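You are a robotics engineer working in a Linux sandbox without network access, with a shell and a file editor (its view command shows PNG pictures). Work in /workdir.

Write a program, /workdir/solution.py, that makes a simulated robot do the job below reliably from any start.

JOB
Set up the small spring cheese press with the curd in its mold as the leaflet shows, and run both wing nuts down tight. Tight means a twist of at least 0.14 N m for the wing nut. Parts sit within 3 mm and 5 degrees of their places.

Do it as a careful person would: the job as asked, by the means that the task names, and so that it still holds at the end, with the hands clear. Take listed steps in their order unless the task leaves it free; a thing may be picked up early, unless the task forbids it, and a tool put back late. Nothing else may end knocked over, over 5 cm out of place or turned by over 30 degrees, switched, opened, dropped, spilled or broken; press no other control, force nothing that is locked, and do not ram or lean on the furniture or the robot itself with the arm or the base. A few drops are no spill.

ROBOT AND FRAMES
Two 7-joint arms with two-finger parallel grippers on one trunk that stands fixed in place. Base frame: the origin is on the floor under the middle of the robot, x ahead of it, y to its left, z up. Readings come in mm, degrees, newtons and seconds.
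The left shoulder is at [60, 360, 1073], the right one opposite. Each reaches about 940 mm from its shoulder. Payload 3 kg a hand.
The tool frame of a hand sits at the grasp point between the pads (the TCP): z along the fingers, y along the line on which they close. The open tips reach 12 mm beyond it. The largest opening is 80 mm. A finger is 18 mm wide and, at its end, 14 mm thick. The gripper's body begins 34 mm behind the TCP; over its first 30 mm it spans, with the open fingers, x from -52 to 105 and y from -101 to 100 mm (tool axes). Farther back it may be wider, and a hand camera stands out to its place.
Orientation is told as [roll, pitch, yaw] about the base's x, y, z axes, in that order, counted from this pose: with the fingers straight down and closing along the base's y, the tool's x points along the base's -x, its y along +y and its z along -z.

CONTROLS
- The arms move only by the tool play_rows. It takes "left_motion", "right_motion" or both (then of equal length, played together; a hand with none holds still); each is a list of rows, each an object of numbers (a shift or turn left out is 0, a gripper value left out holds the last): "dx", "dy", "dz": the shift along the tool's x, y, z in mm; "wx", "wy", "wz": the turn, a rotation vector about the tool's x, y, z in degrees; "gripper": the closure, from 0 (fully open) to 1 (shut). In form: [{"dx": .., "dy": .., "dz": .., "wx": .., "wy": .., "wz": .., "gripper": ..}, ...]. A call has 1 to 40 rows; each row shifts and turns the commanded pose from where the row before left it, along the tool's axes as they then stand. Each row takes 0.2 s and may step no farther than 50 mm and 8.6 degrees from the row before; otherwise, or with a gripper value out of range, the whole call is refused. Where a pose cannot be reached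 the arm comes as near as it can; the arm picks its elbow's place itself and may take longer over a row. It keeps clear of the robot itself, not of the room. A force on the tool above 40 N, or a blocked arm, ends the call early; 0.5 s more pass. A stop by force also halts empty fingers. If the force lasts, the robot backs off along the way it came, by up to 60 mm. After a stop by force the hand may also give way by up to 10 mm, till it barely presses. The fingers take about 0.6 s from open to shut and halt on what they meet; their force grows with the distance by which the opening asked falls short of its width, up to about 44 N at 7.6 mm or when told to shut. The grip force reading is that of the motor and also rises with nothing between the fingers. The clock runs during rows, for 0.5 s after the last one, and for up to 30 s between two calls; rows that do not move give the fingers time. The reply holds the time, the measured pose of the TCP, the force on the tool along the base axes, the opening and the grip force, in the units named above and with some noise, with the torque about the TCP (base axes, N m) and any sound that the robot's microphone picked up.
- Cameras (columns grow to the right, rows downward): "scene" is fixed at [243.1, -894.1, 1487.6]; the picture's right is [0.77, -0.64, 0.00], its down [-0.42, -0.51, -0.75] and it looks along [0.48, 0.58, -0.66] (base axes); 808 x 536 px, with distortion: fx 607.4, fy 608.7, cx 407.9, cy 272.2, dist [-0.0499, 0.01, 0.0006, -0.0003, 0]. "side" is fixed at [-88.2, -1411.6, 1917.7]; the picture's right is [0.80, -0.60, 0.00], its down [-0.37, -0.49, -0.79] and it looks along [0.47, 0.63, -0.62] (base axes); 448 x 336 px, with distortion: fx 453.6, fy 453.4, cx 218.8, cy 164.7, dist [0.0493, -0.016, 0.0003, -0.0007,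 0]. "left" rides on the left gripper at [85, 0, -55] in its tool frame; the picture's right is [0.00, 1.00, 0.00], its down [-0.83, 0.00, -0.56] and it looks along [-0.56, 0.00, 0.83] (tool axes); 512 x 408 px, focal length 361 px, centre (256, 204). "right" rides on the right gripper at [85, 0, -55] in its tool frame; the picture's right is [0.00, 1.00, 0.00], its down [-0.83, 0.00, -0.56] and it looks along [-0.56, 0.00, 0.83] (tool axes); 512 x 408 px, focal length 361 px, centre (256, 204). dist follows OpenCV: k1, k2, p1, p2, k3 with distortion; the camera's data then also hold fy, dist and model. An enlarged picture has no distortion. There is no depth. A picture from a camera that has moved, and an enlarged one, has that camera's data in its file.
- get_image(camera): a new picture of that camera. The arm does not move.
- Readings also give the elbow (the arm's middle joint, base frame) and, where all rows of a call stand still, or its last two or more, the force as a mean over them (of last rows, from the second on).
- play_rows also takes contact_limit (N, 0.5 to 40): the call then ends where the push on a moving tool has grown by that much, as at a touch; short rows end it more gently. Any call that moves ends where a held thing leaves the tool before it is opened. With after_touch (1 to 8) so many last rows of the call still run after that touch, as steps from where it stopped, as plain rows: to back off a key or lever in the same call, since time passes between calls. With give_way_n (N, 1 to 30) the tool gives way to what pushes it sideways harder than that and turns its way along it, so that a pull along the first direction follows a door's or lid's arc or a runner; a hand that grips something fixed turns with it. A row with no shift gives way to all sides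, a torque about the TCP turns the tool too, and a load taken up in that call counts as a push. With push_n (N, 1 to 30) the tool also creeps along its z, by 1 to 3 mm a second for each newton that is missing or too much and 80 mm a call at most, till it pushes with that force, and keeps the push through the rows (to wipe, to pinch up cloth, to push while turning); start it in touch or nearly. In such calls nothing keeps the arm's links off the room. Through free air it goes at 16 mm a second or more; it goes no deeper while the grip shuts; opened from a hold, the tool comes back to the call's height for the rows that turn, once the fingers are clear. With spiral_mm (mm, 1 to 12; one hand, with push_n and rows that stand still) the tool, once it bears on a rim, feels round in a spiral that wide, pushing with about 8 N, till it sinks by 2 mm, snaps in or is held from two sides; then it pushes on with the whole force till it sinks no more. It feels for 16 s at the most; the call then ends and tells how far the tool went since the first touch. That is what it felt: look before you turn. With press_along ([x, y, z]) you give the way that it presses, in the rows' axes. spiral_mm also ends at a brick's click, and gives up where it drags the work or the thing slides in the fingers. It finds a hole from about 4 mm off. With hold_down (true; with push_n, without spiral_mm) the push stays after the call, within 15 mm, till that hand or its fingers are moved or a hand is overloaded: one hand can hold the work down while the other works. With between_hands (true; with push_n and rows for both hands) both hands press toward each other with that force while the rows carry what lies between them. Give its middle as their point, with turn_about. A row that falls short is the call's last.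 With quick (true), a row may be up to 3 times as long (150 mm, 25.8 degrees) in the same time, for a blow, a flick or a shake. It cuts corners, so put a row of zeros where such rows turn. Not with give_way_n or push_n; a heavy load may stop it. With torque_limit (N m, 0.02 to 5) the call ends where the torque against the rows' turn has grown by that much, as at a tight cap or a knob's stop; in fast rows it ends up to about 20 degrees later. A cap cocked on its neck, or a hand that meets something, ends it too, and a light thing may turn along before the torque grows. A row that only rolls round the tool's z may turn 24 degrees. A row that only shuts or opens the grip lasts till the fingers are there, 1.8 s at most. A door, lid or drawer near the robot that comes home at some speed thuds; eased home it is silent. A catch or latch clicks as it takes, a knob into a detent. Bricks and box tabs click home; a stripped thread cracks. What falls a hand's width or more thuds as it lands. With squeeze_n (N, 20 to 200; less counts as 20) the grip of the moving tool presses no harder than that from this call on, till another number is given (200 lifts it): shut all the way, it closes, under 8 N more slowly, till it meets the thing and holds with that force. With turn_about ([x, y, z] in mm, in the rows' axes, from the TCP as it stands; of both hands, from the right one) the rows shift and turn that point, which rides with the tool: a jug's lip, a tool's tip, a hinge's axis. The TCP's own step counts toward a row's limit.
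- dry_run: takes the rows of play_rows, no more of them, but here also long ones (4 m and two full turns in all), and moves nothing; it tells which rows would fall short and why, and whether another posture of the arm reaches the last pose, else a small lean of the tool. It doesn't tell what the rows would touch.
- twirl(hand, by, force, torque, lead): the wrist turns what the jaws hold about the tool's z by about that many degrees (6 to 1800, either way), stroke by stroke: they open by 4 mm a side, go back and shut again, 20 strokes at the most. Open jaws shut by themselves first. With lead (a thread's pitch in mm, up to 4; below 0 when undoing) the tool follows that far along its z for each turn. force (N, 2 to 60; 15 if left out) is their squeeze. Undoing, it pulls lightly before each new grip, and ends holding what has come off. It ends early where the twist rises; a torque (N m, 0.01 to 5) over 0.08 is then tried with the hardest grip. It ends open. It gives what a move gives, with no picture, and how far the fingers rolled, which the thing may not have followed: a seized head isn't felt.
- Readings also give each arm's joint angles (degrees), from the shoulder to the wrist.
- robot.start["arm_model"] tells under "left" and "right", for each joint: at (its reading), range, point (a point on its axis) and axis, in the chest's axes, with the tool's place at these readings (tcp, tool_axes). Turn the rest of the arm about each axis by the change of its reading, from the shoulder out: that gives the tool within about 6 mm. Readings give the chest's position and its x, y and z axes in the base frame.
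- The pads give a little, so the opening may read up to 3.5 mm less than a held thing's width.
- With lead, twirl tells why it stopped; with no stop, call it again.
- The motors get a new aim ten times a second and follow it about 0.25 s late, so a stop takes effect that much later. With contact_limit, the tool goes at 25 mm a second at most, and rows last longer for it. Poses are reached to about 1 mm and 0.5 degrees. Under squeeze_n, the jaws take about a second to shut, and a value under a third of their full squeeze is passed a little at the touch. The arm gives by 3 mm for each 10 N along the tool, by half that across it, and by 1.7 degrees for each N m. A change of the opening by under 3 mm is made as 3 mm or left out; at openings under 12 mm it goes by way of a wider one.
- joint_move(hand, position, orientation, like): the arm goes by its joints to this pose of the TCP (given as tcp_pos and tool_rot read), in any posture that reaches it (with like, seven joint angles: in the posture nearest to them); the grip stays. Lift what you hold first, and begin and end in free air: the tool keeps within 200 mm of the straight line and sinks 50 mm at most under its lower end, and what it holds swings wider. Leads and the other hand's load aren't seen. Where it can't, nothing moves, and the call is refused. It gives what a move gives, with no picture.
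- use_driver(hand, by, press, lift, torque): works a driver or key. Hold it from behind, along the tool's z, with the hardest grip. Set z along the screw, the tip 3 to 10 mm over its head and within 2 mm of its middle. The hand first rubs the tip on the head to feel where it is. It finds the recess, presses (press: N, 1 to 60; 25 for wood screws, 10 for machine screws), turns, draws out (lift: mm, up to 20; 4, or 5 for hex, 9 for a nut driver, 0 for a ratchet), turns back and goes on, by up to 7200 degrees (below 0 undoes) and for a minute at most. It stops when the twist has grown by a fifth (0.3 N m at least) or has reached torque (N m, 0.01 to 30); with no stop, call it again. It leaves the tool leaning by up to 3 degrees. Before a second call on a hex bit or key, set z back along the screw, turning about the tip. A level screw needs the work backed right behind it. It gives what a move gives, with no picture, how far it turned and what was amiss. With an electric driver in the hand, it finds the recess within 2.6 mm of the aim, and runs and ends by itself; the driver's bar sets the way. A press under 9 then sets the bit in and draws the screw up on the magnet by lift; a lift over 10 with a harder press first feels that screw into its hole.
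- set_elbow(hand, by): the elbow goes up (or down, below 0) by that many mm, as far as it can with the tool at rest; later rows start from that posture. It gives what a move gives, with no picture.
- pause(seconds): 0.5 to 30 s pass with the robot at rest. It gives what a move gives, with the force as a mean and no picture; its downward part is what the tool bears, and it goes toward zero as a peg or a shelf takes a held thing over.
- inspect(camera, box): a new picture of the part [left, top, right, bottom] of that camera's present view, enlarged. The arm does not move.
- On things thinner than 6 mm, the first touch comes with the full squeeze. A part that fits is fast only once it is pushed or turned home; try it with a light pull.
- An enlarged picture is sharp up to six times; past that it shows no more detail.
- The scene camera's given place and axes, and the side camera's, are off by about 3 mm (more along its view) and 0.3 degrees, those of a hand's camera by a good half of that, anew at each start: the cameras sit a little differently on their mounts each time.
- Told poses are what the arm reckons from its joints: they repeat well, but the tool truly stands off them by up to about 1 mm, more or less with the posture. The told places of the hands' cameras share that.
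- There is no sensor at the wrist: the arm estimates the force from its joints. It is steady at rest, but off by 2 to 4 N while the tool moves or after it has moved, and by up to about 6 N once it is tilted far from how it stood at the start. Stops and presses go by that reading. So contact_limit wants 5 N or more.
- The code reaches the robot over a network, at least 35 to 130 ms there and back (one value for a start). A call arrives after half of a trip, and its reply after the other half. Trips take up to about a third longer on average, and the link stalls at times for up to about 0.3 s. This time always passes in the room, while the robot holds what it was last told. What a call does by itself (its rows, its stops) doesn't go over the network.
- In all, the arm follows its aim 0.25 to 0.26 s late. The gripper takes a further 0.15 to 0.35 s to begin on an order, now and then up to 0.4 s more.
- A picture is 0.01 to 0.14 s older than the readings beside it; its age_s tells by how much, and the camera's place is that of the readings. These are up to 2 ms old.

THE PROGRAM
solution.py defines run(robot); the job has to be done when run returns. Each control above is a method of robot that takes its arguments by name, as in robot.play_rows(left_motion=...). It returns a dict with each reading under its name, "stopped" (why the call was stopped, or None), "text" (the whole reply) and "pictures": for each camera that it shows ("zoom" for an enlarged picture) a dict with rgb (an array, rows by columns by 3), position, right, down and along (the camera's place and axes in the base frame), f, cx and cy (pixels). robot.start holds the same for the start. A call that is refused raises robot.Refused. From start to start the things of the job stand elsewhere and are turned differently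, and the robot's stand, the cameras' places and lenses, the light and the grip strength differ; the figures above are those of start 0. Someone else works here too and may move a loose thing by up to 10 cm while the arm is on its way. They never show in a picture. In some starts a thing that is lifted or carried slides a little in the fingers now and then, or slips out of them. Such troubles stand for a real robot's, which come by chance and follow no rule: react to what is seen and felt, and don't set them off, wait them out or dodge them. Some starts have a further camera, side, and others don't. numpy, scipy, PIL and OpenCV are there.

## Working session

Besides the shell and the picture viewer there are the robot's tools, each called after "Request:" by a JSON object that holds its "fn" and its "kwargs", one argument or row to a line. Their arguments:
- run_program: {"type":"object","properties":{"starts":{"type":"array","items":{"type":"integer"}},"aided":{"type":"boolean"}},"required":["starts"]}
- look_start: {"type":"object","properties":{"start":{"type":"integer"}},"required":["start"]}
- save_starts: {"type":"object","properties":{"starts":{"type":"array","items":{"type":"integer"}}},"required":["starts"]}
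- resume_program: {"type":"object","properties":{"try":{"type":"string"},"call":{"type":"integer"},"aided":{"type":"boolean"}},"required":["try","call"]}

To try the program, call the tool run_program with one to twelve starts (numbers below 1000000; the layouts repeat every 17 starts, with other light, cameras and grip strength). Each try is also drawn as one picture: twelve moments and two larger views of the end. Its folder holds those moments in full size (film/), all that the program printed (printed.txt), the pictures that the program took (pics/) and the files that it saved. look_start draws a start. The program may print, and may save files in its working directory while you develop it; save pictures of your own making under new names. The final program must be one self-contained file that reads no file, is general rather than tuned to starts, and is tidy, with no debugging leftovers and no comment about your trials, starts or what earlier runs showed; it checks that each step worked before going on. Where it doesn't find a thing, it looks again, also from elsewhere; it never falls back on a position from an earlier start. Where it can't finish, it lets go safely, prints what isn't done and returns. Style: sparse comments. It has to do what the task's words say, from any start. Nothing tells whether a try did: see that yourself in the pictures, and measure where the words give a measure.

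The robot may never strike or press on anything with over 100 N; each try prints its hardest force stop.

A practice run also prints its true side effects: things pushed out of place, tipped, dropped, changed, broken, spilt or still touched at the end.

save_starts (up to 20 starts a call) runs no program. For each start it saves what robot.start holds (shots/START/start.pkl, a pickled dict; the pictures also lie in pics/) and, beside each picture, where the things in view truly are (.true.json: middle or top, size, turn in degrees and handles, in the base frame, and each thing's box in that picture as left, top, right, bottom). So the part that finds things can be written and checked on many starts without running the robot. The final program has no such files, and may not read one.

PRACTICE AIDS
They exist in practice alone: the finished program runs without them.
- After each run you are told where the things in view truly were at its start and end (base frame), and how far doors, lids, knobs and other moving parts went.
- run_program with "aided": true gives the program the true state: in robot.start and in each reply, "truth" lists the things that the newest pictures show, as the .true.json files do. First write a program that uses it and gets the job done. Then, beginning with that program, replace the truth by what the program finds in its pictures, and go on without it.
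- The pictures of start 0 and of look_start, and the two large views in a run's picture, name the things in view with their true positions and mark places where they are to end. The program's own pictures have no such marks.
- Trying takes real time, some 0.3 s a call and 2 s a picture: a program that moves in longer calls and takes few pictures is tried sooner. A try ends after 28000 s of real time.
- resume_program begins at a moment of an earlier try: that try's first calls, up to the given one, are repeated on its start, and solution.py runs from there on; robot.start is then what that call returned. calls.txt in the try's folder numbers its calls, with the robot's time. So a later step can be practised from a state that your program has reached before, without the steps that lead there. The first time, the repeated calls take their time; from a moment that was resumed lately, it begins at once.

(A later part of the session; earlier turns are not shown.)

View /tmp/show.png

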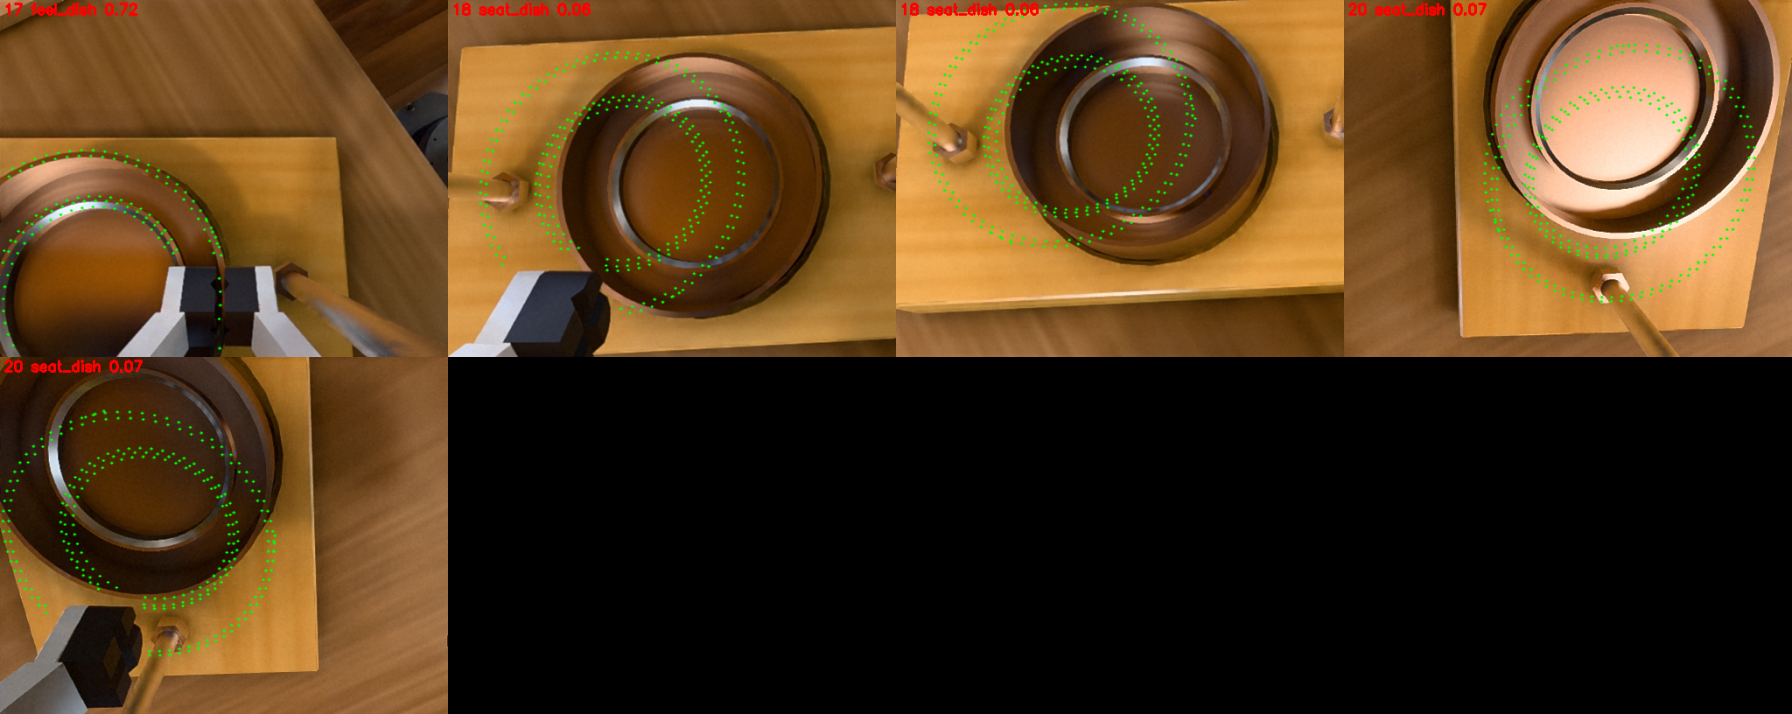

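```bash
cd /workdir; cat src/f_plan.py
```

```text
# ---------------------------------------------------------------- planning

ALL_ROUND = tuple(range(0, 360, 15))
WING_SPAN, WING_TIPS = 38.5, (0, 0, 12)

# The holds of each thing, best first: the turns at which the jaws may close, the point pinched, the width there, its depth on the pads.
HOLDS = {'base': [(ALL_ROUND, (0, 0, ROD_TOP - 13), 8, 3)],
         'dish': [(ALL_ROUND, (0, y, z), 2, 7) for z in (17, 20) for y in (-47, 47)],
         'mold': [(ALL_ROUND, (0, 0, z), 58.5, 3) for z in (48, 32)],
         'curd': [(ALL_ROUND, (0, 0, z), 49.5, 6) for z in (27, 21, 34)],
         'follower': [(ALL_ROUND, (0, 0, 26), 16, 6), (ALL_ROUND, (0, 0, 7), 50.7, 6)],
         'pusher': [(ALL_ROUND, (0, 0, z), 47, 3) for z in (20, 15)],
         'bar': [((0, 180), (x, 0, 7.5), 32, 5.5) for x in (0, -15, 15)],
         'cup': [(ALL_ROUND, (0, 0, 6), 25, 7)],
         'spring': [(ALL_ROUND, (0, 0, z), 16.6, 5) for z in (20, 14)],
         'washer': [(ALL_ROUND, (0, 0, 1.25), 25, 8.5)],
         'nut': [((90, 270), (0, 0, z), WING_SPAN, 4) for z in (12, 8, 16)] + [((0, 25, -25, 180, 155, 205), (0, 0, 7), 16.8, 7)]}
# Things that lie may also be taken by their ends: the middle between these, the width there and the depth on the pads.
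ENDS = {'mold': (30, 60, 0), 'curd': (21, 42, 0), 'pusher': (15, 30, 0), 'cup': (5.5, 11, 4), 'spring': (14, 28, 5), 'nut': (7.2, 14.4, 5)}
SHOVES, TRAIL = (40, 80), 160

# With flat set, the thing is so low that the fingertips have to feel for the floor.
Grasp = collections.namedtuple('Grasp', 'cost arm tool load width opening flat')
Release = collections.namedtuple('Release', 'cost tool fall final')
# Poses where a thing is to go, their costs, how far it may be let fall there, and from what height it comes down.
Goal = collections.namedtuple('Goal', 'poses costs fall rise')


def spun(T, angles):
    return T @ np.array([pose(R=turn(UP, a)) for a in angles])


def plumb_strain(arm, points):
    return arm.strain(shifted(spun(pose(R=tool_axes(0)), (0, 120, 240)), points[..., None, :])).min(-1)


@functools.lru_cache(None)
def ways_to_hold(kind):
    """Tool poses in the frame of a thing, with the widths held and their costs."""
    axis = pose([*RODS[0], 0]) if kind == 'base' else pose()
    holds = [(spun(axis, spins) @ pose(pinch), width, depth, 0.3 * rank)
             for rank, (spins, pinch, width, depth) in enumerate(HOLDS[kind])]
    if kind in ENDS:
        middle, width, depth = ENDS[kind]
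        holds.append((np.array([pose(middle * UP, turn([1, 0, 0], a)) for a in (-90, 90)]), width, depth, 1.5))
    skin, ways = SHAPES[kind].skin(3), []
    for (frames, width, depth, cost), pitch in itertools.product(holds, range(-180, 180, 4)):
        tools = frames @ pose(R=tool_axes(0, pitch)) @ pose([0, 0, -depth])
        points = apply(inverse(tools[0]), skin)
        if PALM.distance(points).min() > 3 and fingers(round(width + 14)).distance(points).min() > 1:
            ways.append((tools, width, cost))
    return ways


def squared_up(thing):
    """A thing's pose, turned about its own axis so that level jaws are among the ways to hold it."""
    T, axis = thing.pose, thing.pose[:3, 2]
    if 10 < lean(T) < 170 and (thing.shape.round or 50 < lean(T) < 130):
        level = unit(np.cross(UP, axis))
        level *= 1 if level @ T[:3, 0] > 0 else -1
        if thing.shape.round or between(level, T[:3, 0]) < 30:
            return pose(T[:3, 3], np.c_[level, np.cross(axis, level), axis])
    return T


class Planner:
    """Chooses how to take a thing and where to let it go; doubt shuffles the choices after a failure."""

    def __init__(self, scene, arms, thing, goal, doubt=0.0):
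        self.scene, self.arms, self.thing, self.goal, self.doubt = scene, arms, thing, goal, doubt
        self.terrain = scene.terrain(without=[thing])
        self.ends = [T[:3, 3] for T in (goal.poses[:1] if goal else [t.pose for t in scene.reserved[-1:]])]
        self.random = np.random.default_rng(int(100 * doubt))

    def jitter(self, costs):
        return costs + self.doubt * self.random.random(np.shape(costs))

    def purchase(self, load, width):
        """How far inside their rims the pads catch the thing; wing tips squirt out well before the pads' ends."""
        if width == WING_SPAN:
            x, _, z = apply(load, WING_TIPS)
            return min(2 * (7.2 - z), 9.5 - abs(x), 5.5)
        x, y, z = apply(load, self.thing.shape.skin(2)).T
        inside = np.minimum(TIP - z, 9 - np.abs(x))
        return min(inside[np.abs(side * y - width / 2) < 4].max(initial=0) for side in (-1, 1))

    def grasps(self, arm, reverse=False):
        flip = pose(self.thing.shape.height * UP, turn([1, 0, 0], 180)) if reverse else pose()
        frame, found = squared_up(self.thing) @ flip, []
        way = min(length(arm.tool[:3, 3] - self.thing.middle) / 400, 1.2)
        for tools, width, cost in ways_to_hold(self.thing.kind):
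            tools = frame @ tools
            tools = tools[(slant(tools) < 55) & (np.abs(tools[:, 2, 1]) < 0.4)]
            costs = cost + arm.strain(tools) + (slant(tools) / 45) ** 2 + (tools[:, 2, 1] / 0.25) ** 2 + apart(tools, arm.tool) / 150 + way
            costs += sum(4 * (tools[:, :3, 1] @ dent) ** 2 for dent in self.thing.dents)
            tools, costs = tools[np.isfinite(costs)], self.jitter(costs[np.isfinite(costs)])
            options = []
            for spare in (14, 7) if len(tools) else ():
                widths = [width, min(width + spare, FULLY_OPEN)]
                lift = np.maximum(-self.terrain.headroom(arm, tools, widths), 0)
                cramped = self.terrain.headroom(arm, tools, widths, 3) + lift < -0.3
                total = np.where(lift < 4.5, costs + 0.06 * lift ** 2 + cramped + (spare < 10), np.inf)
                i = total.argmin()
                tool = raised(tools[i], lift[i])
                gap = apply(tool, fingers(round(width)).corners)[:, 2].min() - lowest(self.thing.kind, self.thing.pose)
                grounded = lift[i] > 0 and gap < 2.5
                purchase = self.purchase(inverse(raised(tool, -gap * grounded)) @ self.thing.pose @ flip, width)
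                if np.isfinite(total[i]) and purchase > 1.8:
                    cost = total[i] + 0.6 * max(5 - purchase, 0) ** 2
                    options.append(Grasp(cost, arm, tool, inverse(tool) @ self.thing.pose @ flip, *widths, grounded and purchase < 6))
            found += sorted(options, key=lambda g: g.cost)[:1]
        return found

    def release(self, grasp, goal, final):
        """The best of a goal's poses for a thing that is held so."""
        arm, width, tools = grasp.arm, grasp.width, goal.poses @ inverse(grasp.load)
        costs = goal.costs + np.maximum(arm.strain(tools), arm.strain(raised(tools, goal.rise))) + (slant(tools) / 40) ** 2
        if final:
            costs += apart(tools, grasp.tool) / 400 if arm.sighted is None else np.minimum(apart(tools, arm.sighted) / 40, 1.2)
        if final and self.thing.kind == 'nut':
            turned = shifted(pose(R=turn(UP, 180)) @ shifted(tools, -self.ends[0]), self.ends[0])
            costs = costs + arm.strain(turned) + np.abs(arm.posture(tools)[2] - 100) / 30 + np.where(slant(tools) > 10, np.inf, slant(tools) / 6)
        costs = np.where(slant(tools) < 66, self.jitter(costs), np.inf)
        order = np.argsort(costs)[:np.isfinite(costs).sum()]
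        best = Release(np.inf, None, 0, final)
        for chunk in np.array_split(order[:1500], 1 + min(len(order), 1500) // 100):
            if not len(chunk) or costs[chunk[0]] > best.cost:
                break
            widths = [width, min(width + 8, FULLY_OPEN)]
            fall = np.maximum(0.8 - self.terrain.headroom(arm, tools[chunk], widths), 0)
            cramped = self.terrain.headroom(arm, tools[chunk], widths, 3) + fall < 0
            total = np.where(fall <= goal.fall, costs[chunk] + fall / goal.fall + 0.5 * cramped, np.inf)
            i = total.argmin()
            if total[i] < best.cost:
                best = Release(total[i], tools[chunk[i]], fall[i], final)
        return best

    def spots(self):
        """Flat, free places on the table and the boards, with their costs."""
        terrain, size = self.scene.terrain([self.thing], self.scene.reserved), self.thing.shape.radius
        rows, columns = self.scene.top.shape
        points = np.stack(np.meshgrid(np.arange(0, columns, 12), np.arange(0, rows, 12), [0.0]), -1).reshape(-1, 3)
        points[:, :2] += self.scene.origin
        points[:, 2] = terrain.height(points)
        lowest = terrain.height(points[:, None] + ring(min(size + 8, 40), 0, count=12)[0]).min(1)
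        room, inland = (int(size + 14), 55) if size < 45 else (int(size + 5), 0.8 * size)
        good = (self.scene.inland(points) > inland) & (terrain.height(points, room) < lowest + 1.5)
        points = points[good & (points[:, 2] < self.scene.table + BOARD + 2)]
        costs = (sum(np.linalg.norm(points - p, axis=1) for p in [self.thing.middle] + self.ends) / 400
                 + 3 * np.maximum(1 - self.scene.inland(points) / 110, 0)
                 + (terrain.height(points, 70) > points[:, 2] + 20) + (terrain.height(points, 110) > points[:, 2] + 90))
        costs += np.min([self.onward(points, yaw, 0) for yaw in (0, 180)], axis=0).clip(0, 3)
        order = np.argsort(self.jitter(costs))[:120]
        return points[order], costs[order]

    def onward(self, points, yaw, tilt, terrain=None, last=True):
        """The cost of gripping again at these points; the last grip must be made by an arm that reaches the goal."""
        tools = shifted(pose(R=tool_axes(yaw, tilt)), points + 20 * UP)
        width = min(2 * self.thing.shape.radius + 10, 64)
        costs = []
        for arm in self.arms:
            onward = sum(plumb_strain(arm, end) for end in self.ends) if last else 0
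            blocked = terrain.headroom(arm, tools, [width]) < 0 if terrain else False
            costs.append(np.where(blocked, np.inf, arm.strain(tools) + onward))
        return np.min(costs, axis=0)

    @functools.lru_cache(2)
    def next_grips(self, rest):
        """For each turn and spot, the cost of the next grip on a thing left upright or lying."""
        terrain, free = self.scene.terrain([self.thing], self.scene.reserved), self.thing.shape.round and not rest
        if rest:
            ways = [(0, 46, 0), (180, -30, 0)] if self.thing.shape.round else [(180, -16, 0)]
        else:
            ways = [(0, 0, 0), (0, 28, 1.5) if free else (180, 0, 0)]
        costs = np.min([[self.onward(self.spots[0], yaw + flip, tilt, terrain, not rest) + toll for yaw in ALL_ROUND]
                        for flip, tilt, toll in ways], axis=0)
        return np.broadcast_to(np.sort(costs, axis=0)[1], costs.shape) if free else costs

    def rests(self, load, rest):
        """Poses for setting a held thing down, upright or lying, to take it afresh."""
        shape = self.thing.shape
        turned = {tilt: pose(R=tool_axes(0, tilt)) @ load for tilt in range(-32, 52, 4)}
        misses = {tilt: np.hypot(lean(T) - rest, 0 if shape.round else 0.4 * (between(T[:3, 0], UP) - 90)) for tilt, T in turned.items()}
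        allowed = 25 if rest else STEADY[self.thing.kind]
        tilts = sorted((t for t in misses if misses[t] < allowed), key=lambda t: (misses[t] / 12) ** 2 + (t / 45) ** 2)[:4]
        poses, costs = [np.zeros((0, 4, 4))], [np.zeros(0)]
        for tilt, yaw in itertools.product(tilts, ALL_ROUND):
            R = tool_axes(yaw, tilt) @ load[:3, :3]
            origin = np.r_[-(R @ shape.middle)[:2], 0.3 - (shape.corners @ R.T)[:, 2].min()]
            poses.append(shifted(pose(origin, R), self.spots[0]))
            next_yaw = bearing(R[:, 2]) if rest else yaw
            costs.append(self.spots[1] + self.next_grips(rest)[round(next_yaw / 15) % 24] + 1.5 * (misses[tilt] / allowed) ** 2)
        return Goal(np.concatenate(poses), np.concatenate(costs), 6.0 if rest else 2.0 + self.doubt, 50)

    def stages(self):
        """Straight to the goal, else stood up on the way, else laid down the better way round."""
        if self.goal:
            yield 0, lambda load: self.goal
        if self.thing.kind != 'base':
            yield 5, lambda load: self.rests(load, 0)
        if self.thing.kind != 'base' and lean(self.thing.pose) > 45:
            yield 11, lambda load: self.rests(load, 90 if self.thing.kind in ENDS else 135)

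    def onward_from(self, grasps):
        best = np.inf, None, None
        for (toll, goal), grasp in itertools.product(self.stages(), grasps):
            if toll + grasp.cost < best[0]:
                release = self.release(grasp, goal(grasp.load), toll == 0)
                if toll + grasp.cost + release.cost < best[0]:
                    best = toll + grasp.cost + release.cost, grasp, release
        return best[1:]

    def all_grasps(self):
        ends = (False, True) if self.thing.kind in REVERSIBLE and lean(self.thing.pose) > 45 else (False,)
        return sorted((g for arm in self.arms for end in ends for g in self.grasps(arm, end)), key=lambda g: g.cost)

    def plan(self):
        return self.onward_from(self.all_grasps())

    def let_go(self, arm):
        return self.onward_from([Grasp(0, arm, arm.tool, arm.load, arm.width, 0, False)])[1]

    def obstacle(self):
        """A loose part that stands where the hand would have to be, with a stand-in for the room that the hand needs."""
        others = [t for t in self.scene.things if t.kind in SEATS and not t.placed and t is not self.thing]
        self.terrain = self.scene.terrain(others + [self.thing])
        near = {t: self.scene.terrain(self.scene.things, [t]) for t in others if length(t.middle - self.thing.middle) < 250}
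        best = np.inf, None
        for grasp in self.all_grasps():
            touched = [t for t, terrain in near.items() if terrain.headroom(grasp.arm, grasp.tool[None], [grasp.opening], 3)[0] < -1]
            cost = grasp.cost + sum(1 + t.shape.radius / 30 for t in touched)
            if touched and cost < best[0]:
                room = pose(np.r_[apply(grasp.tool, [0, 0, -50])[:2], self.scene.table], turn(UP, bearing(grasp.tool[:3, 1])))
                best = cost, (max(touched, key=lambda t: t.middle[2]), Thing('base', room))
        return best[1]

    def prospects(self, end):
        """How hard it would be to take the thing if it lay there."""
        moved = copy.copy(self)
        moved.thing = Thing(self.thing.kind, shifted(self.thing.pose, end - self.thing.middle))
        floor, size = lowest(self.thing.kind, self.thing.pose), int(self.thing.shape.radius)
        crowded = np.mean([self.terrain.height(end, size + margin) > floor + 5 for margin in range(0, 30, 5)])
        out_of_reach = 12 + max(min(length(end - arm.shoulder) for arm in self.arms) - 800, 0) / 12
        return (min((g.cost for g in moved.all_grasps()), default=out_of_reach)
                + 4 * crowded + 4 * max(1 - self.scene.inland(end) / 70, 0))

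    def push(self, skin, way, distance):
        """The cost, the arm and the ends of the best level push with shut fingers."""
        along, across = ((skin - self.thing.middle) @ heading(way + a) for a in (0, 90))
        turns = [(yaw, tilt) for yaw in range(0, 360, 45) for tilt in (0, 20, 40)]
        line = np.outer(np.linspace(along.min() - 18, along[np.abs(across) < 14].min() - 11 + distance, 7), heading(way))
        tools = np.array([shifted(pose(self.thing.middle, tool_axes(way + yaw, tilt)), line) for yaw, tilt in turns])
        everything, best = self.scene.terrain(), (np.inf,)
        for arm in self.arms:
            room = np.minimum(self.terrain.headroom(arm, tools, [0]).min(1), everything.headroom(arm, tools[:, 0], [0]))
            lines = raised(tools, 1.5 - room[:, None])
            bite = np.maximum(skin[np.abs(across) < 10, 2].max() - lines[:, 0, 2, 3] + TIP - 1.5, 1e-9)
            costs = self.jitter(arm.strain(lines).max(1) + 6 / bite + [tilt / 20 + (yaw % 90 > 0) + (yaw % 180 > 0) / 2 for yaw, tilt in turns])
            if costs.min() < min(best[0], 25):
                best = costs.min(), arm, *lines[costs.argmin(), [0, -1]]
        return best

    def shove(self):
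        """The arm, the ends of a push and the spot where it leaves the thing, if there is a way to a better one."""
        skin = apply(self.thing.pose, self.thing.shape.skin(2))
        skin[:, 2] = np.maximum(skin[:, 2], self.terrain.height(skin[skin[:, 2].argmin()]))
        best = self.prospects(self.thing.middle) + 6 + 3 * self.doubt, None
        for distance, way in itertools.product(SHOVES, ALL_ROUND):
            end = self.thing.middle + distance * heading(way)
            if self.scene.inland(end) > 30 and min(self.terrain.gap(skin + d * heading(way), 0) for d in range(10, distance + 10, 5)) > -3:
                cost, *push = self.push(skin, way, distance)
                if cost + distance / 40 < best[0]:
                    cost += distance / 40 + self.prospects(end)
                    best = min(best, (cost, (*push, end)), key=lambda b: b[0])
        return best[1]


def in_the_way(scene, arms, path):
    """The small things that the base would run into, or that would lie too close to the finished press to be taken."""
    press = [path[-1]] + [Thing(kind, raised(path[-1].pose, foot)) for kind, foot in (('dish', RECESS), ('mold', SLAB), ('bar', 104))]
    for thing in scene.things:
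        gaps = [base.distance(apply(thing.pose, thing.shape.corners)).min() for base in path]
        if thing.shape.radius < 30 and min(gaps) < 150:
            planner = Planner(scene, arms, thing, None)
            planner.terrain = scene.terrain([scene.base, thing], press)
            cramped = gaps[-1] < 150 and (min((g.cost for g in planner.all_grasps()), default=9) > 4.5
                                          or (thing.kind == 'nut' and lean(thing.pose) > 20))
            if min(gaps) < 20 or cramped:
                yield thing


def site_costs(scene, arms, poses):
    """How hard it is for the arms to work from straight above on the base in each pose."""
    points = apply_all(poses, np.array([(*RODS[0], ROD_TOP), (*RODS[1], ROD_TOP), (0, 0, 60)]))
    strains = np.array([plumb_strain(arm, points) for arm in arms])
    beyond = np.linalg.norm(points[None, ..., :2] - np.array([arm.shoulder[:2] for arm in arms])[:, None, None], axis=-1) / 100
    strains = np.where(np.isfinite(strains), strains, beyond)
    return 2 * strains.sum(-1).min(0) + np.minimum(strains[..., :2].min(-1), 2).sum(0) + np.minimum(strains[..., 2], 1).sum(0)


def best_haul(scene, arms, doubt):
    """The poses through which to draw the base by its first rod, like a cart, if that brings it to a better place."""
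    base, small = scene.base, [t for t in scene.things if t.shape.radius < 30]
    here = site_costs(scene, arms, base.pose[None])[0]
    if here < 2.5:
        return None
    terrain, cluttered = scene.terrain([base] + small), scene.terrain([base])
    xs, ys = (np.arange(0, n, 10) + o for n, o in zip(scene.top.shape[::-1], scene.origin))
    targets = np.stack(np.meshgrid(xs, ys, [scene.table]), -1).reshape(-1, 3)
    outline, share, paths = base.shape.solids[0].skin(20), np.linspace(0, 1, 9), []
    for start in spun(base.pose, (0, 180)):
        rod, front = apply(start, [*RODS[0], 0]), bearing(-start[:3, 0])
        for way in targets[scene.inland(targets) > 50] - rod:
            off = np.radians(wrap(bearing(way) - front))
            if abs(off) < 1.7 and 15 < length(way) < 400:
                yaws = off - 2 * np.arctan(np.tan(off / 2) * np.exp(-length(way) * share / TRAIL))
                moves = np.tile(pose(rod), (len(share), 1, 1))
                moves[:, :3, :3] = Rotation.from_rotvec(np.outer(yaws, UP)).as_matrix()
                paths.append(shifted(moves @ pose(-rod) @ start, np.outer(share, way)))
    paths = np.array(paths).reshape(-1, len(share), 4, 4)
    swept, sites = apply_all(paths[:, 1:], outline), site_costs(scene, arms, paths[:, -1])
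    useful = (sites < here - 1) & (terrain.height(swept, 3).max((1, 2)) < scene.table + 3) & (scene.inland(swept[:, -1]).min(1) > 22)
    paths, swept = paths[useful], swept[useful]
    costs = (sites[useful] + np.linalg.norm((paths[:, -1] - paths[:, 0])[:, :3, 3], axis=1) / 400
             + sum((terrain.height(swept[:, 2:], margin).max(2) > scene.table + 3).mean(1) for margin in (10, 20, 35))
             + 1.5 * (cluttered.height(swept, 25) > terrain.height(swept, 25) + 1).any((1, 2))
             + np.maximum(1 - scene.inland(swept[:, -1]).min(1) / 50, 0) + doubt * np.random.default_rng(0).random(len(paths)))
    return paths[costs.argmin()] if len(paths) else None
```

```bash
cd /workdir; ls runs/038_start66; awk '$0 ~ /26[0-9]\.|27[0-9]\./' runs/038_start66/calls.txt | cut -c1-260 | head -30
```

```text
calls.txt
cp_base.pkl
cp_look.pkl
d
film
film.png
log.txt
pics
printed.txt
solution.py
182 264.5 s play_rows
183 264.6 s inspect
184 265.9 s play_rows
185 267.3 s play_rows
186 269.1 s play_rows
187 270.6 s play_rows
188 271.8 s play_rows
189 273.4 s play_rows
190 273.6 s dry_run
191 276.2 s play_rows
192 276.3 s inspect
193 276.5 s dry_run
194 277.9 s play_rows
195 278.0 s inspect
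```

```bash
cd /workdir; cat src/d_arm.py; sed -n '/^class Terrain/,/^class Scene/p' src/e_find.py
```

```text
# ---------------------------------------------------------------- the arms

PLUMB_TILT = 34.2
CAMERA = pose([85, 0, -55], turn([0, 1, 0], -PLUMB_TILT) @ turn(UP, 90))
TIP, FULLY_OPEN = 12.0, 80.0
UPPER_ARM, FOREARM, FOREARM_BEND, WRIST_BACK, WRIST_SIDE = 326.6, 392.8, 12.1, 207.0, 88.0

PALM = Shape([Block([(-21, -34), (21, -34), (31, -60), (31, -106), (-31, -106), (-31, -60)], -101, 101, axis=1),
              Block.box((-53, -20), (-30, 30), (-80, -44.5)),
              Block([(20, -52), (94.5, -48.5), (106, -65), (106, -100), (20, -100)], -15, 15, axis=1),
              Block.box((-46, 46), (-92, 92), (-148, -106)),
              Tube(0, 52, -200, -106)])


class Trouble(Exception):
    """A step did not work out."""


class Stuck(Exception):
    """There is no point in trying any more."""


@functools.lru_cache(None)
def fingers(width):
    solids = []
    for side in (-1, 1):
        def y(out):
            return side * (width / 2 + out)
        solids.append(Block([(y(0), -6.5), (y(0), TIP), (y(14.5), TIP), (y(14.5), -6.5)], -9, 9, axis=0))
        solids.append(Block([(y(8), -6.5), (y(15.5), -6.5), (y(23), -34), (y(8), -34)], -10.5, 10.5, axis=0))
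    return Shape(solids)


def finger_marks(width):
    """The edges of the pads that the hand's own camera sees."""
    seam, back, front, rear = 9.5, 14.2, 9.0, -6.3
    lines = [((seam, rear + 1), (seam, front - 1.5)), ((back, rear + 1), (back, front - 1.5)),
             ((2, front), (back - 1, front)), ((1, rear), (seam, rear)), ((back, rear), (back + 1.6, rear))]
    return Shape([Block.box((-9, 9), (-1, 1), (-1, 1))], step=0.7,
                 lines=[[(9, side * (width / 2 + y), z) for y, z in line] for side in (-1, 1) for line in lines])


def twist(T):
    return bearing(align(T[:3, 2], -UP) @ T[:3, 1]) - 90


def slant(T):
    return 180 - lean(T)


def row(A, B):
    step = inverse(A) @ B
    return dict(zip(('dx', 'dy', 'dz', 'wx', 'wy', 'wz'), map(float, np.r_[step[:3, 3], rotvec(step[:3, :3])])))


class Arm:
    """tool is where the hand is and aim where it was sent; a held thing has the pose load in the tool's frame.

    source is the tool pose in which it was taken, sighted the one for which its seat has been measured,
    and misses tells how often it has failed to go in with this grip.
    """

    def __init__(self, robot, side):
        self.robot, self.side = robot, side
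        model = robot.start['arm_model'][side]
        self.shoulder = np.array(robot.start['chest position']) + model['point'][0]
        self.mid_roll = np.mean(model['range'][6]) * (1 if side == 'left' else -1)
        self.lens = robot.get_image(camera=side)['pictures'][side]
        self.mount, self.offset = np.zeros(3), np.zeros(3)
        self.held = self.load = self.held_width = self.squash = self.source = self.sighted = self.misses = None
        self.read(robot.start)
        self.aim = self.tool

    def read(self, reply):
        def value(name):
            return np.array(reply[f'{self.side}_{name}'], float)
        turned = Rotation.from_euler('xyz', value('tool_rot'), degrees=True).as_matrix()
        self.tool = pose(value('tcp_pos') + self.offset, turned @ tool_axes(0))
        self.elbow, self.width, self.squeeze = value('elbow'), float(value('grip_width')), float(value('gripper_force'))
        self.stopped, self.time = reply['stopped'], reply['time']

    def call(self, control, **arguments):
        try:
            self.read(getattr(self.robot, control)(**arguments))
        except self.robot.Refused as refusal:
            self.aim = self.tool
            raise Trouble(str(refusal))

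    def posture(self, tools):
        """Wrist point, forearm direction and roll of the last joint, with the elbow up."""
        x, y, z, tcp = np.moveaxis(tools[..., :3, :], -1, 0)
        forearm = unit(tcp - self.shoulder) - 0.6 * UP
        for _ in range(5):
            out = unit(forearm - dot(forearm, z)[..., None] * z)
            wrist = tcp - WRIST_BACK * z - WRIST_SIDE * out
            line = wrist - self.shoulder
            span = np.linalg.norm(line, axis=-1, keepdims=True)
            cosine = (span ** 2 + FOREARM ** 2 - UPPER_ARM ** 2) / (2 * span * FOREARM)
            rise = np.arcsin(line[..., 2:] / span) - np.arccos(np.minimum(cosine, 1)) - np.radians(FOREARM_BEND)
            forearm = unit(line * (1 - UP)) * np.cos(rise) + UP * np.sin(rise)
        return wrist, forearm, wrap(np.degrees(np.arctan2(-dot(out, y), -dot(out, x))) - self.mid_roll)

    def strain(self, tools):
        """0 for an easy pose, more near the limits of the arm, infinite beyond them."""
        wrist, forearm, roll = self.posture(tools)
        z = tools[..., :3, 2]
        outward = unit((wrist - self.shoulder) * (1 - UP))
        facing = dot(unit(tools[..., :3, 3] - WRIST_BACK * z - wrist), unit(outward - dot(outward, z)[..., None] * z))
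        room = np.array([(UPPER_ARM + FOREARM - 5 - np.linalg.norm(wrist - self.shoulder, axis=-1)) / 35,
                         (150 - np.abs(roll)) / 30, (between(forearm, z) - 10) / 12, (facing - 0.3) / 0.3])
        return np.where(room.min(0) < 0, np.inf, 2 * (np.maximum(1 - room, 0) ** 2).sum(0))

    def links(self, tools):
        """The middles of balls that cover the wrist and the forearm."""
        wrist, forearm, _ = self.posture(tools)
        across = unit(np.cross(forearm, tools[..., :3, 2]))
        return np.stack([wrist - back * forearm + side * across for back in (0, 70, 140) for side in (-65, 0, 65)], -2)

    def glide(self, A, B, stride, swing=7.5):
        """Poses along a straight line, turning the way round that the wrist allows."""
        spin = wrap(twist(B) - twist(A))
        bearings = [bearing(T[:3, 3] - self.shoulder) for T in (A, B)]
        allowed = self.posture(B)[2] - self.posture(A)[2] + wrap(bearings[1] - bearings[0])
        if abs(spin) > 20:
            spin += 360 * round((allowed - spin) / 360)
        leans = [rotvec(align(-UP, T[:3, 2])) for T in (A, B)]
        turned = np.hypot(spin, length(leans[1] - leans[0])) * 1.08
        count = int(max(length(B[:3, 3] - A[:3, 3]) / stride, turned / swing)) + 1
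        return [pose(A[:3, 3] + t * (B[:3, 3] - A[:3, 3]),
                     Rotation.from_rotvec(leans[0] + t * (leans[1] - leans[0]), degrees=True).as_matrix()
                     @ tool_axes(twist(A) + t * spin)) for t in np.r_[(np.arange(count) + 0.5) / count, 1]]

    def track(self, goals, stride, swing=7.5):
        poses = [self.aim]
        for goal in goals:
            poses += self.glide(poses[-1], goal, stride, swing)
        return poses

    def reaches(self, goals):
        poses = self.track(goals, 250, 45)
        poses = [poses[i] for i in np.unique(np.linspace(0, len(poses) - 1, 41).round().astype(int))]
        rows = [row(A, B) for A, B in zip(poses, poses[1:])]
        try:
            return 'every row is in reach' in self.robot.dry_run(**{f'{self.side}_motion': rows})['text']
        except self.robot.Refused:
            return False

    def play(self, rows, **options):
        """Plays rows and tells whether all of them ran."""
        for first in range(0, len(rows), 40):
            self.call('play_rows', **{f'{self.side}_motion': rows[first:first + 40]}, **options)
            if self.stopped:
                break
        if self.stopped or 'push_n' in options:
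            self.aim = self.tool
        return not self.stopped

    def follow(self, poses, **options):
        self.aim = poses[-1]
        return self.play([row(A, B) for A, B in zip(poses, poses[1:])], **options)

    def move(self, *goals):
        """Goes through free air."""
        stride = 25 if self.held else 45
        for way in (goals, goals[-1:]):
            poses = self.track(way, stride)
            if not self.follow(poses + poses[-1:]):
                raise Trouble(self.stopped)
            miss = max(length(self.tool[:3, 3] - self.aim[:3, 3]) / 4, apart(self.tool, self.aim) / 3)
            if miss < 1:
                return
            self.aim = self.tool
            if miss > 4:
                break
        raise Trouble('the hand fell short of its aim')

    def settle(self, goal):
        """Goes to a pose and trims away what the hand stands off it."""
        self.move(goal)
        for _ in range(2):
            if length((goal - self.tool)[:2, 3]) > 0.4 or apart(goal, self.tool) > 0.45:
                aim = goal @ inverse(self.tool) @ self.aim
                self.follow([self.aim, raised(aim, 3), aim, aim])

    def lower(self, level, slow_over=4.0, limit=7):
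        """Sinks to a height, slowly at the end, and tells whether nothing was in the way."""
        depth = self.tool[2, 3] - level
        slow = np.clip(depth, 0, slow_over)
        depths = np.r_[np.arange(0, depth - slow, 4), np.arange(depth - slow, depth, 1.5), depth, depth]
        start, above = self.aim, self.aim[2, 3] - self.tool[2, 3]
        free = self.follow(list(raised(start, -depths)), contact_limit=limit)
        if not free:
            self.aim = raised(start, self.tool[2, 3] + above - start[2, 3])
        return free and self.tool[2, 3] < level + 2

    def touch_down(self, level):
        """Feels for a floor at about that height, and stays on it without pressing."""
        self.lower(level - 2, 8)
        if not self.stopped:
            aim = raised(self.aim, self.tool[2, 3] - level + 2)
            self.follow([self.aim, raised(aim, 2), aim, aim])

    def rest(self, seconds):
        self.call('pause', seconds=seconds)
        if length((self.aim - self.tool)[:3, 3]) > 2.5 or apart(self.aim, self.tool) > 2:
            self.aim = self.tool

    def raise_elbow(self):
        plane = unit(np.cross(self.posture(self.tool)[0] - self.shoulder, UP))
        if abs((self.elbow - self.shoulder) @ plane) > 45:
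            self.call('set_elbow', hand=self.side, by=250)
            self.aim = self.tool

    def grip(self, width, **options):
        return self.play([{'gripper': float(np.clip(1 - width / FULLY_OPEN, 0, 1))}], **options)

    def calibrate(self, views):
        """Finds how the camera sits on its mount from where it sees the fingers."""
        views = [View(v.rgb, CAMERA, v.f, v.centre) for v in views]
        marks = finger_marks(self.width)
        starts = [pose(CAMERA[:3, :3] @ p) for p in itertools.product((-3, 0, 3), (-3, 0, 3), (-4, 0, 4))]
        found = best_fit([Fit(marks, T, views, (4, 4, 4, 0.01, 0.01, 0.01), 0.01) for T in starts], (1.0, 0.6, 0.4, 0.25, 0.2))
        self.mount = -found.pose[:3, 3]
        return found.score

    def sight(self, tool, covers=(), past_load=True):
        own = [(fingers(round(self.width)), tool, 0.9)]
        if self.held and past_load:
            own.append((self.held.shape, tool @ self.load, 1.5))
        return Sight(tool @ shifted(CAMERA, self.mount), self.lens['f'], (self.lens['cx'], self.lens['cy']),
                     self.lens['rgb'].shape[1::-1], own + list(covers))

    def view(self, point=None, radius=0.0, covers=(), past_load=True):
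        """A picture of the hand camera, enlarged round a point if one is given."""
        if point is None:
            shot = self.robot.get_image(camera=self.side)['pictures'][self.side]
        else:
            sight = self.sight(self.tool)
            half = sight.size / 2 * np.clip(radius * sight.f / max(sight.depth(point), 20) / (sight.size[1] / 2), 1 / 6, 1)
            middle = np.clip(sight.project(point), half, sight.size - half)
            box = [int(round(v)) for v in np.r_[middle - half, middle + half]]
            shot = self.robot.inspect(camera=self.side, box=box)['pictures']['zoom']
        axes = Rotation.from_matrix(np.c_[shot['right'], shot['down'], shot['along']]).as_matrix()
        told, self.tool = self.tool, pose(shot['position'], axes) @ inverse(CAMERA)
        # The readings stand a little off the camera's place; keep them in step with it.
        drift = 0.3 * np.clip((self.tool - told)[:3, 3], -1, 1)
        self.offset, self.aim = self.offset + drift, shifted(self.aim, drift)
        sight = self.sight(self.tool, covers, past_load)
        return View(shot['rgb'], sight.camera, shot['f'], (shot['cx'] - 0.5, shot['cy'] - 0.5), sight.covers)
class Terrain:
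    """The height of everything on the table, one cell to the mm."""

    def __init__(self, origin, ground, things):
        tops = np.zeros_like(ground)
        for corners in sorted((apply(t.pose, s.corners) for t in things for s in t.shape.solids), key=lambda c: c[:, 2].max()):
            outline = cv2.convexHull(np.int32(16 * (corners[:, :2] - origin)))
            cv2.fillConvexPoly(tops, outline, float(corners[:, 2].max()), shift=4)
        self.origin, self.maps = origin, {0: np.maximum(tops, ground)}

    def height(self, points, margin=0):
        """The greatest height within a margin of each point."""
        if margin not in self.maps:
            square = round(0.41 * margin)
            grown = cv2.dilate(self.maps[0], np.ones((2 * square + 1,) * 2, np.uint8))
            self.maps[margin] = cv2.dilate(grown, cv2.getStructuringElement(cv2.MORPH_CROSS, (3, 3)), iterations=margin - square)
        return look_up(self.maps[margin], self.origin, points)

    def gap(self, points, margin):
        return (points[..., 2] - self.height(points, margin)).min(-1)

    def headroom(self, arm, tools, widths, margin=0):
        """How far each tool pose could sink before the hand or the arm met something."""
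        tips, links = np.vstack([fingers(round(w)).skin(4) for w in widths]), arm.links(tools)
        return np.min([self.gap(apply_all(tools, tips), 2 + margin), self.gap(apply_all(tools, PALM.skin(12)), 7 + margin) - 2,
                       self.gap(links, 35) - 58, self.gap(links, 60) - 30], axis=0)


class Scene:
```

```bash
cd /workdir; cat src/i_job.py; sed -n '/^class Scene/,$p' src/e_find.py
```

```text
# ---------------------------------------------------------------- the job

# The thread, how far a nut runs down it, the twists (N m) for running down and for the last nip, and the jaws' gap as a spanner.
PITCH, NUT_TRAVEL, SNUG, TIGHT, SPANNER = 1.25, 7.0, 0.2, 0.25, 23.0


class Assembler(Handler):
    def choose(self, kind, rod):
        """The part for a seat: one that is caught over it, else the one on that side of the table."""
        if not self.scene.loose(kind):
            self.search(kind)
        seat = self.seat(kind, rod)
        side = 0 if rod is None else np.sign(seat[1, 3] - self.seat(kind, 1 - rod)[1, 3])
        return max(self.scene.loose(kind), key=lambda t: (length((t.pose - seat)[:2, 3]) < 10, side * t.pose[1, 3]))

    def install(self, kind, rod=None):
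        goal = functools.partial(self.seat_goal, kind, rod)

        def step(doubt):
            if self.scene.placed(kind, rod):
                return True
            if not self.carrier():
                self.forget_seat()
                thing = self.choose(kind, rod)
                planner = Planner(self.scene, self.arms, thing, goal(), doubt)
                grasp, release = planner.plan()
                obstacle = doubt > 0.5 and not grasp and planner.obstacle()
                if obstacle:
                    self.scene.reserved = [obstacle[1], self.scene.base]
                    self.pick_up(obstacle[0], lambda: None, doubt)
                else:
                    self.find_seat(grasp and grasp.arm, kind, rod, release)
                    self.pick_up(thing, goal, doubt)
            arm = self.carrier()
            if arm.held.kind != kind or arm.misses > 1:
                return self.set_down(arm, self.line_up(arm, None, doubt))
            self.find_seat(arm, kind, rod, Planner(self.scene, self.arms, arm.held, goal(), doubt).let_go(arm))
            release = self.line_up(arm, goal(), doubt)
            if not release.final:
                return self.set_down(arm, release)
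            self.forget_seat()
            (self.start_nut if kind == 'nut' else self.insert)(arm, release, rod)
            return True
        self.scene.reserved = [self.scene.base]
        self.persist(step)

    def start_nut(self, arm, release, rod):
        arm.lower(release.tool[2, 3], 8, 5)
        axis = (arm.aim @ arm.load)[:3, 3]
        poses = [rotated(arm.aim, turn(UP, -angle), axis) for angle in range(0, 201, 8)]
        arm.follow(poses, push_n=5, press_along=[float(v) for v in -arm.aim[2, :3]])
        self.check_seat(self.let_go(arm), rod, arm)

    def check_seat(self, thing, rod, arm=None):
        """A nut may stand at any turn and depth on its rod, and it shows where the rod is."""
        if thing.kind != 'nut':
            return super().check_seat(thing, rod, arm)
        if not arm:
            self.follow_press()
            thing.pose = self.seat('nut', rod)
        views, tip = self.examine(thing, arm, arm and arm.aim[:3, :3]), self.scene.rod(rod).pose[:3, 3]
        starts = [pose(tip + (x, y, z), turn(UP, yaw)) for x, y in ((0, 0), (4, 0), (-4, 0), (0, 4), (0, -4))
                  for z in (-1.5, -6) for yaw in range(0, 180, 15)]
        T, score = identify('nut', starts, views, 2.0)
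        off = T[:3, 3] - tip
        thing.placed = False
        if score < SEEN or length(off[:2]) > 9 or not -11 < off[2] < 4 or lean(T) > 15:
            raise Lost(thing)
        self.scene.move_press(pose(off * (1 - UP)))
        thing.pose, thing.placed = T, True

    def straddle(self, arm, nut, across, opening):
        """Lowers the open jaws plumb round a nut, turned by so much from the line of its wings."""
        tools = np.array([pose(np.r_[nut.middle[:2], nut.pose[2, 3] + 17], tool_axes(bearing(nut.pose[:3, 0]) + across + flip))
                          for flip in (0, 180)])
        tool = tools[np.abs(arm.posture(tools)[2] - 40).argmin()]
        self.travel(arm, raised(tool, 35))
        arm.grip(opening)
        arm.settle(raised(tool, 22))
        if not arm.lower(tool[2, 3]) and arm.tool[2, 3] > tool[2, 3] + 3:
            raise Trouble('the fingers met the wings of the nut')

    def run_down(self, arm, nut, gap):
        """Spins a nut down by the tips of its wings, and tells whether it came to a stop."""
        self.straddle(arm, nut, 90, 56)
        by = np.clip(180 * round(2 * gap / PITCH + 3), 360, 1800)
        arm.call('twirl', hand=arm.side, by=float(by), force=15, torque=SNUG, lead=PITCH)
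        arm.aim, stopped = arm.tool, bool(arm.stopped)
        arm.grip(FULLY_OPEN)
        arm.move(raised(arm.aim, 30))
        return stopped

    def nip(self, arm, nut):
        """Bears on the wings with the edges of the pads till the twist is reached or the whole press turns with the nut."""
        self.straddle(arm, nut, -20, SPANNER)
        start = arm.tool

        def twist_on(degrees, step, **options):
            ran = arm.play([{'wz': step}] * round(degrees / step), **options)
            arm.aim = arm.tool
            return ran
        reached = not twist_on(36, 2, torque_limit=TIGHT) and 'torque' in arm.stopped and apart(start, arm.tool) > 15
        if reached:
            twist_on(4, 2)
        twist_on(-20, -10)
        arm.grip(SPANNER + 12)
        arm.move(raised(arm.aim, 30))
        return abs(self.follow_press()) > 1.5 or reached

    def follow_press(self):
        """Tells by how much the press has turned about one of its rods."""
        bar = self.scene.all('bar')[0]
        starts = [rotated(bar.pose, turn(UP, angle), self.scene.rod(rod).pose[:3, 3]) for rod in (0, 1) for angle in range(4, -32, -2)]
        T, score = identify('bar', starts, self.examine(bar), 2.0)
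        if score < SEEN:
            raise Lost(self.scene.base)
        move = T @ inverse(bar.pose)
        turned = bearing(move[:3, 0])
        self.scene.move_press(shifted(rotated(pose(), turn(UP, turned), bar.middle), (apply(move, bar.middle) - bar.middle) * (1 - UP)))
        return turned

    def tighten(self, rod):
        nips_left = 0

        def step(doubt):
            nonlocal nips_left
            nut, tip = self.scene.placed('nut', rod), self.scene.rod(rod).pose[:3, 3]
            if not nut:
                return self.install('nut', rod)
            arm = min(self.arms, key=lambda a: plumb_strain(a, tip) + length(a.tool[:3, 3] - tip) / 1000)
            self.check_seat(nut, rod, arm)
            gap = nut.pose[2, 3] - tip[2] + NUT_TRAVEL
            if nips_left and gap < 3:
                nips_left -= 1
                return self.nip(arm, nut)
            if self.run_down(arm, nut, gap):
                nips_left = 6
                self.follow_press()
        self.persist(step)

    def haul(self, path, doubt):
        base = self.scene.base
        base.pose = path[0]
        arm = self.take(base, lambda: Goal(path[-1:], np.zeros(1), 1.0, 0), doubt)
        try:
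            tools = list(path @ inverse(path[0]) @ arm.aim)
            if length((base.pose - path[0])[:3, 3]) > 10 or not arm.reaches(tools):
                raise Trouble('the base cannot be drawn that way')
            arm.move(*[raised(T, 2.5) for T in tools], tools[-1])
        finally:
            self.let_go(arm)
        self.recognise(base, self.examine(base))

    def bring_base(self):
        """Draws the base to where the arms reach all of it, clearing the way first."""
        scene = self.scene

        def step(doubt):
            if not self.carrier():
                path = best_haul(scene, self.arms, doubt) if doubt < 3.5 else None
                scene.reserved = [] if path is None else [Thing('base', T) for T in path]
                if path is None:
                    return True
                thing = next(in_the_way(scene, self.arms, scene.reserved), None)
                if not thing:
                    return self.haul(path, doubt)
                self.pick_up(thing, lambda: None, doubt)
            self.set_down(self.carrier(), self.line_up(self.carrier(), None, doubt))
        self.persist(step)
        scene.base.placed = True

    def withdraw(self):
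        """Puts down whatever is still held and takes both hands away."""
        def put_down(doubt):
            if self.carrier():
                self.set_down(self.carrier(), self.line_up(self.carrier(), None, doubt))
            return True

        def leave(doubt):
            for arm in self.arms:
                if arm.held:
                    arm.lower(self.scene.table + TIP)
                    self.let_go(arm)
                self.park(arm)
            return True
        for step in (put_down, leave):
            self.deadline = max(arm.time for arm in self.arms) + 200
            try:
                self.persist(step, search=False)
            except Stuck as trouble:
                print(f'could not clear the hands: {trouble}')


def run(robot):
    worker = Assembler(robot)
    steps = [('find the parts', lambda: worker.persist(lambda doubt: worker.look_round())),
             ('draw the base within reach', worker.bring_base)]
    for kind in SEATS:
        rods = (0, 1) if STOCK[kind] == 2 else (None,)
        steps += [(f'put on a {kind}', functools.partial(worker.install, kind, rod)) for rod in rods]
    steps += [(f'tighten wing nut {rod + 1}', functools.partial(worker.tighten, rod)) for rod in (0, 1)]
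    try:
        while steps:
            steps[0][1]()
            steps.pop(0)
    except Stuck as trouble:
        print(f'stopped, because {trouble}; not done: ' + ', '.join(name for name, _ in steps))
    else:
        print('the press is set up and both wing nuts are tight')
    worker.withdraw()
class Scene:
    """What is known to stand on the table."""

    def __init__(self, mosaic):
        self.things, self.reserved = [], []
        self.table = float(mosaic.sharpest_level(range(650, 850, 3))) - BOARD
        self.origin, self.top = mosaic.origin, mosaic.table_top(self.table)
        # The leaflet and whatever else lies beyond the bare top count as a steep bank.
        behind = np.arange(self.top.shape[1]) > np.argwhere(self.top > 0)[:, 1].mean()
        self.bank = np.float32(np.minimum(2.5 * distance_inside(self.top == 0), 200) * behind)

    def inland(self, points):
        return look_up(self.top, self.origin, points)

    def on_table(self, T):
        return pose(np.r_[T[:2, 3], self.table], turn(UP, bearing(T[:3, 0])))

    def level(self):
        """Corrects the table's height by the things that have been seen from close by."""
        close = [t for t in self.things if t.kind in HARD_TO_SEE]
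        gaps = [min(lowest(t.kind, t.pose) - self.floors(t.middle, 12), key=abs) for t in close]
        rise = np.clip(np.median(gaps + [0.5]), -3, 3)
        self.table += rise
        for thing in self.things:
            thing.pose = raised(thing.pose, 0 if thing in close else rise)

    def all(self, kind):
        return [t for t in self.things if t.kind == kind]

    def loose(self, kind):
        return [t for t in self.all(kind) if not t.placed]

    def missing(self):
        return [kind for kind in STOCK if len(self.all(kind)) < STOCK[kind]]

    def placed(self, kind, rod):
        return next((t for t in self.all(kind) if t.placed and (rod is None or self.nearest_rod(t) == rod)), None)

    def nearest_rod(self, thing):
        return int(apply(inverse(self.base.pose), thing.middle)[0] > 0) if STOCK[thing.kind] == 2 else None

    @property
    def base(self):
        return self.all('base')[0]

    def rod(self, index):
        return Thing('rod', self.base.pose @ pose([*RODS[index], ROD_TOP]))

    def move_press(self, move):
        for thing in self.things:
            if thing.placed or thing is self.base:
                thing.pose = move @ thing.pose

    def terrain(self, without=(), also=()):
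        return Terrain(self.origin, self.bank + np.float32(self.table), [t for t in self.things if t not in without] + list(also))

    def covers(self, point, without=()):
        return [(t.shape, t.pose, -0.8) for t in self.things
                if t not in without and length(t.middle - point) < t.shape.radius + 90]

    def floors(self, point, spread):
        """The heights of what lies under and round a point."""
        column = np.r_[point[:2], self.table] + np.vstack([np.zeros((1, 3)), ring(spread, 0, count=8)[0]])
        heights = np.full(len(column), self.table)
        for thing in self.things:
            if thing.kind in PLATFORMS:
                top = thing.pose[2, 3] + RIMS[thing.kind][0]
                heights[thing.distance(column + (top - 6 - self.table) * UP) < 0] = top
        return heights

    def candidates(self, kind, mosaic, count):
        """Poses and scores of things of a kind that are not known yet, best first."""
        shape = SHAPES[kind]
        free = (spot for spot in mosaic.spots(kind, self.table)
                if self.inland(spot[0]) > 6 and not any(t.claims(kind, spot[0]) for t in self.things))
        found = []
        for point, yaw, floor, strength in itertools.islice(free, count):
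            views = sorted((v for v in mosaic.views if v.sees(point)), key=lambda v: length((v.eye - point)[:2]))
            if views:
                floors = [floor] if floor else np.unique(self.floors(point, 0.6 * shape.radius))
                T, score = identify(kind, list(resting_poses(kind, point, floors, yaw)), views[:3 if shape.radius < 60 else 5])
                found.append((score * strength, T, score))
        return [f[1:] for f in sorted(found, key=lambda f: -f[0])]
```

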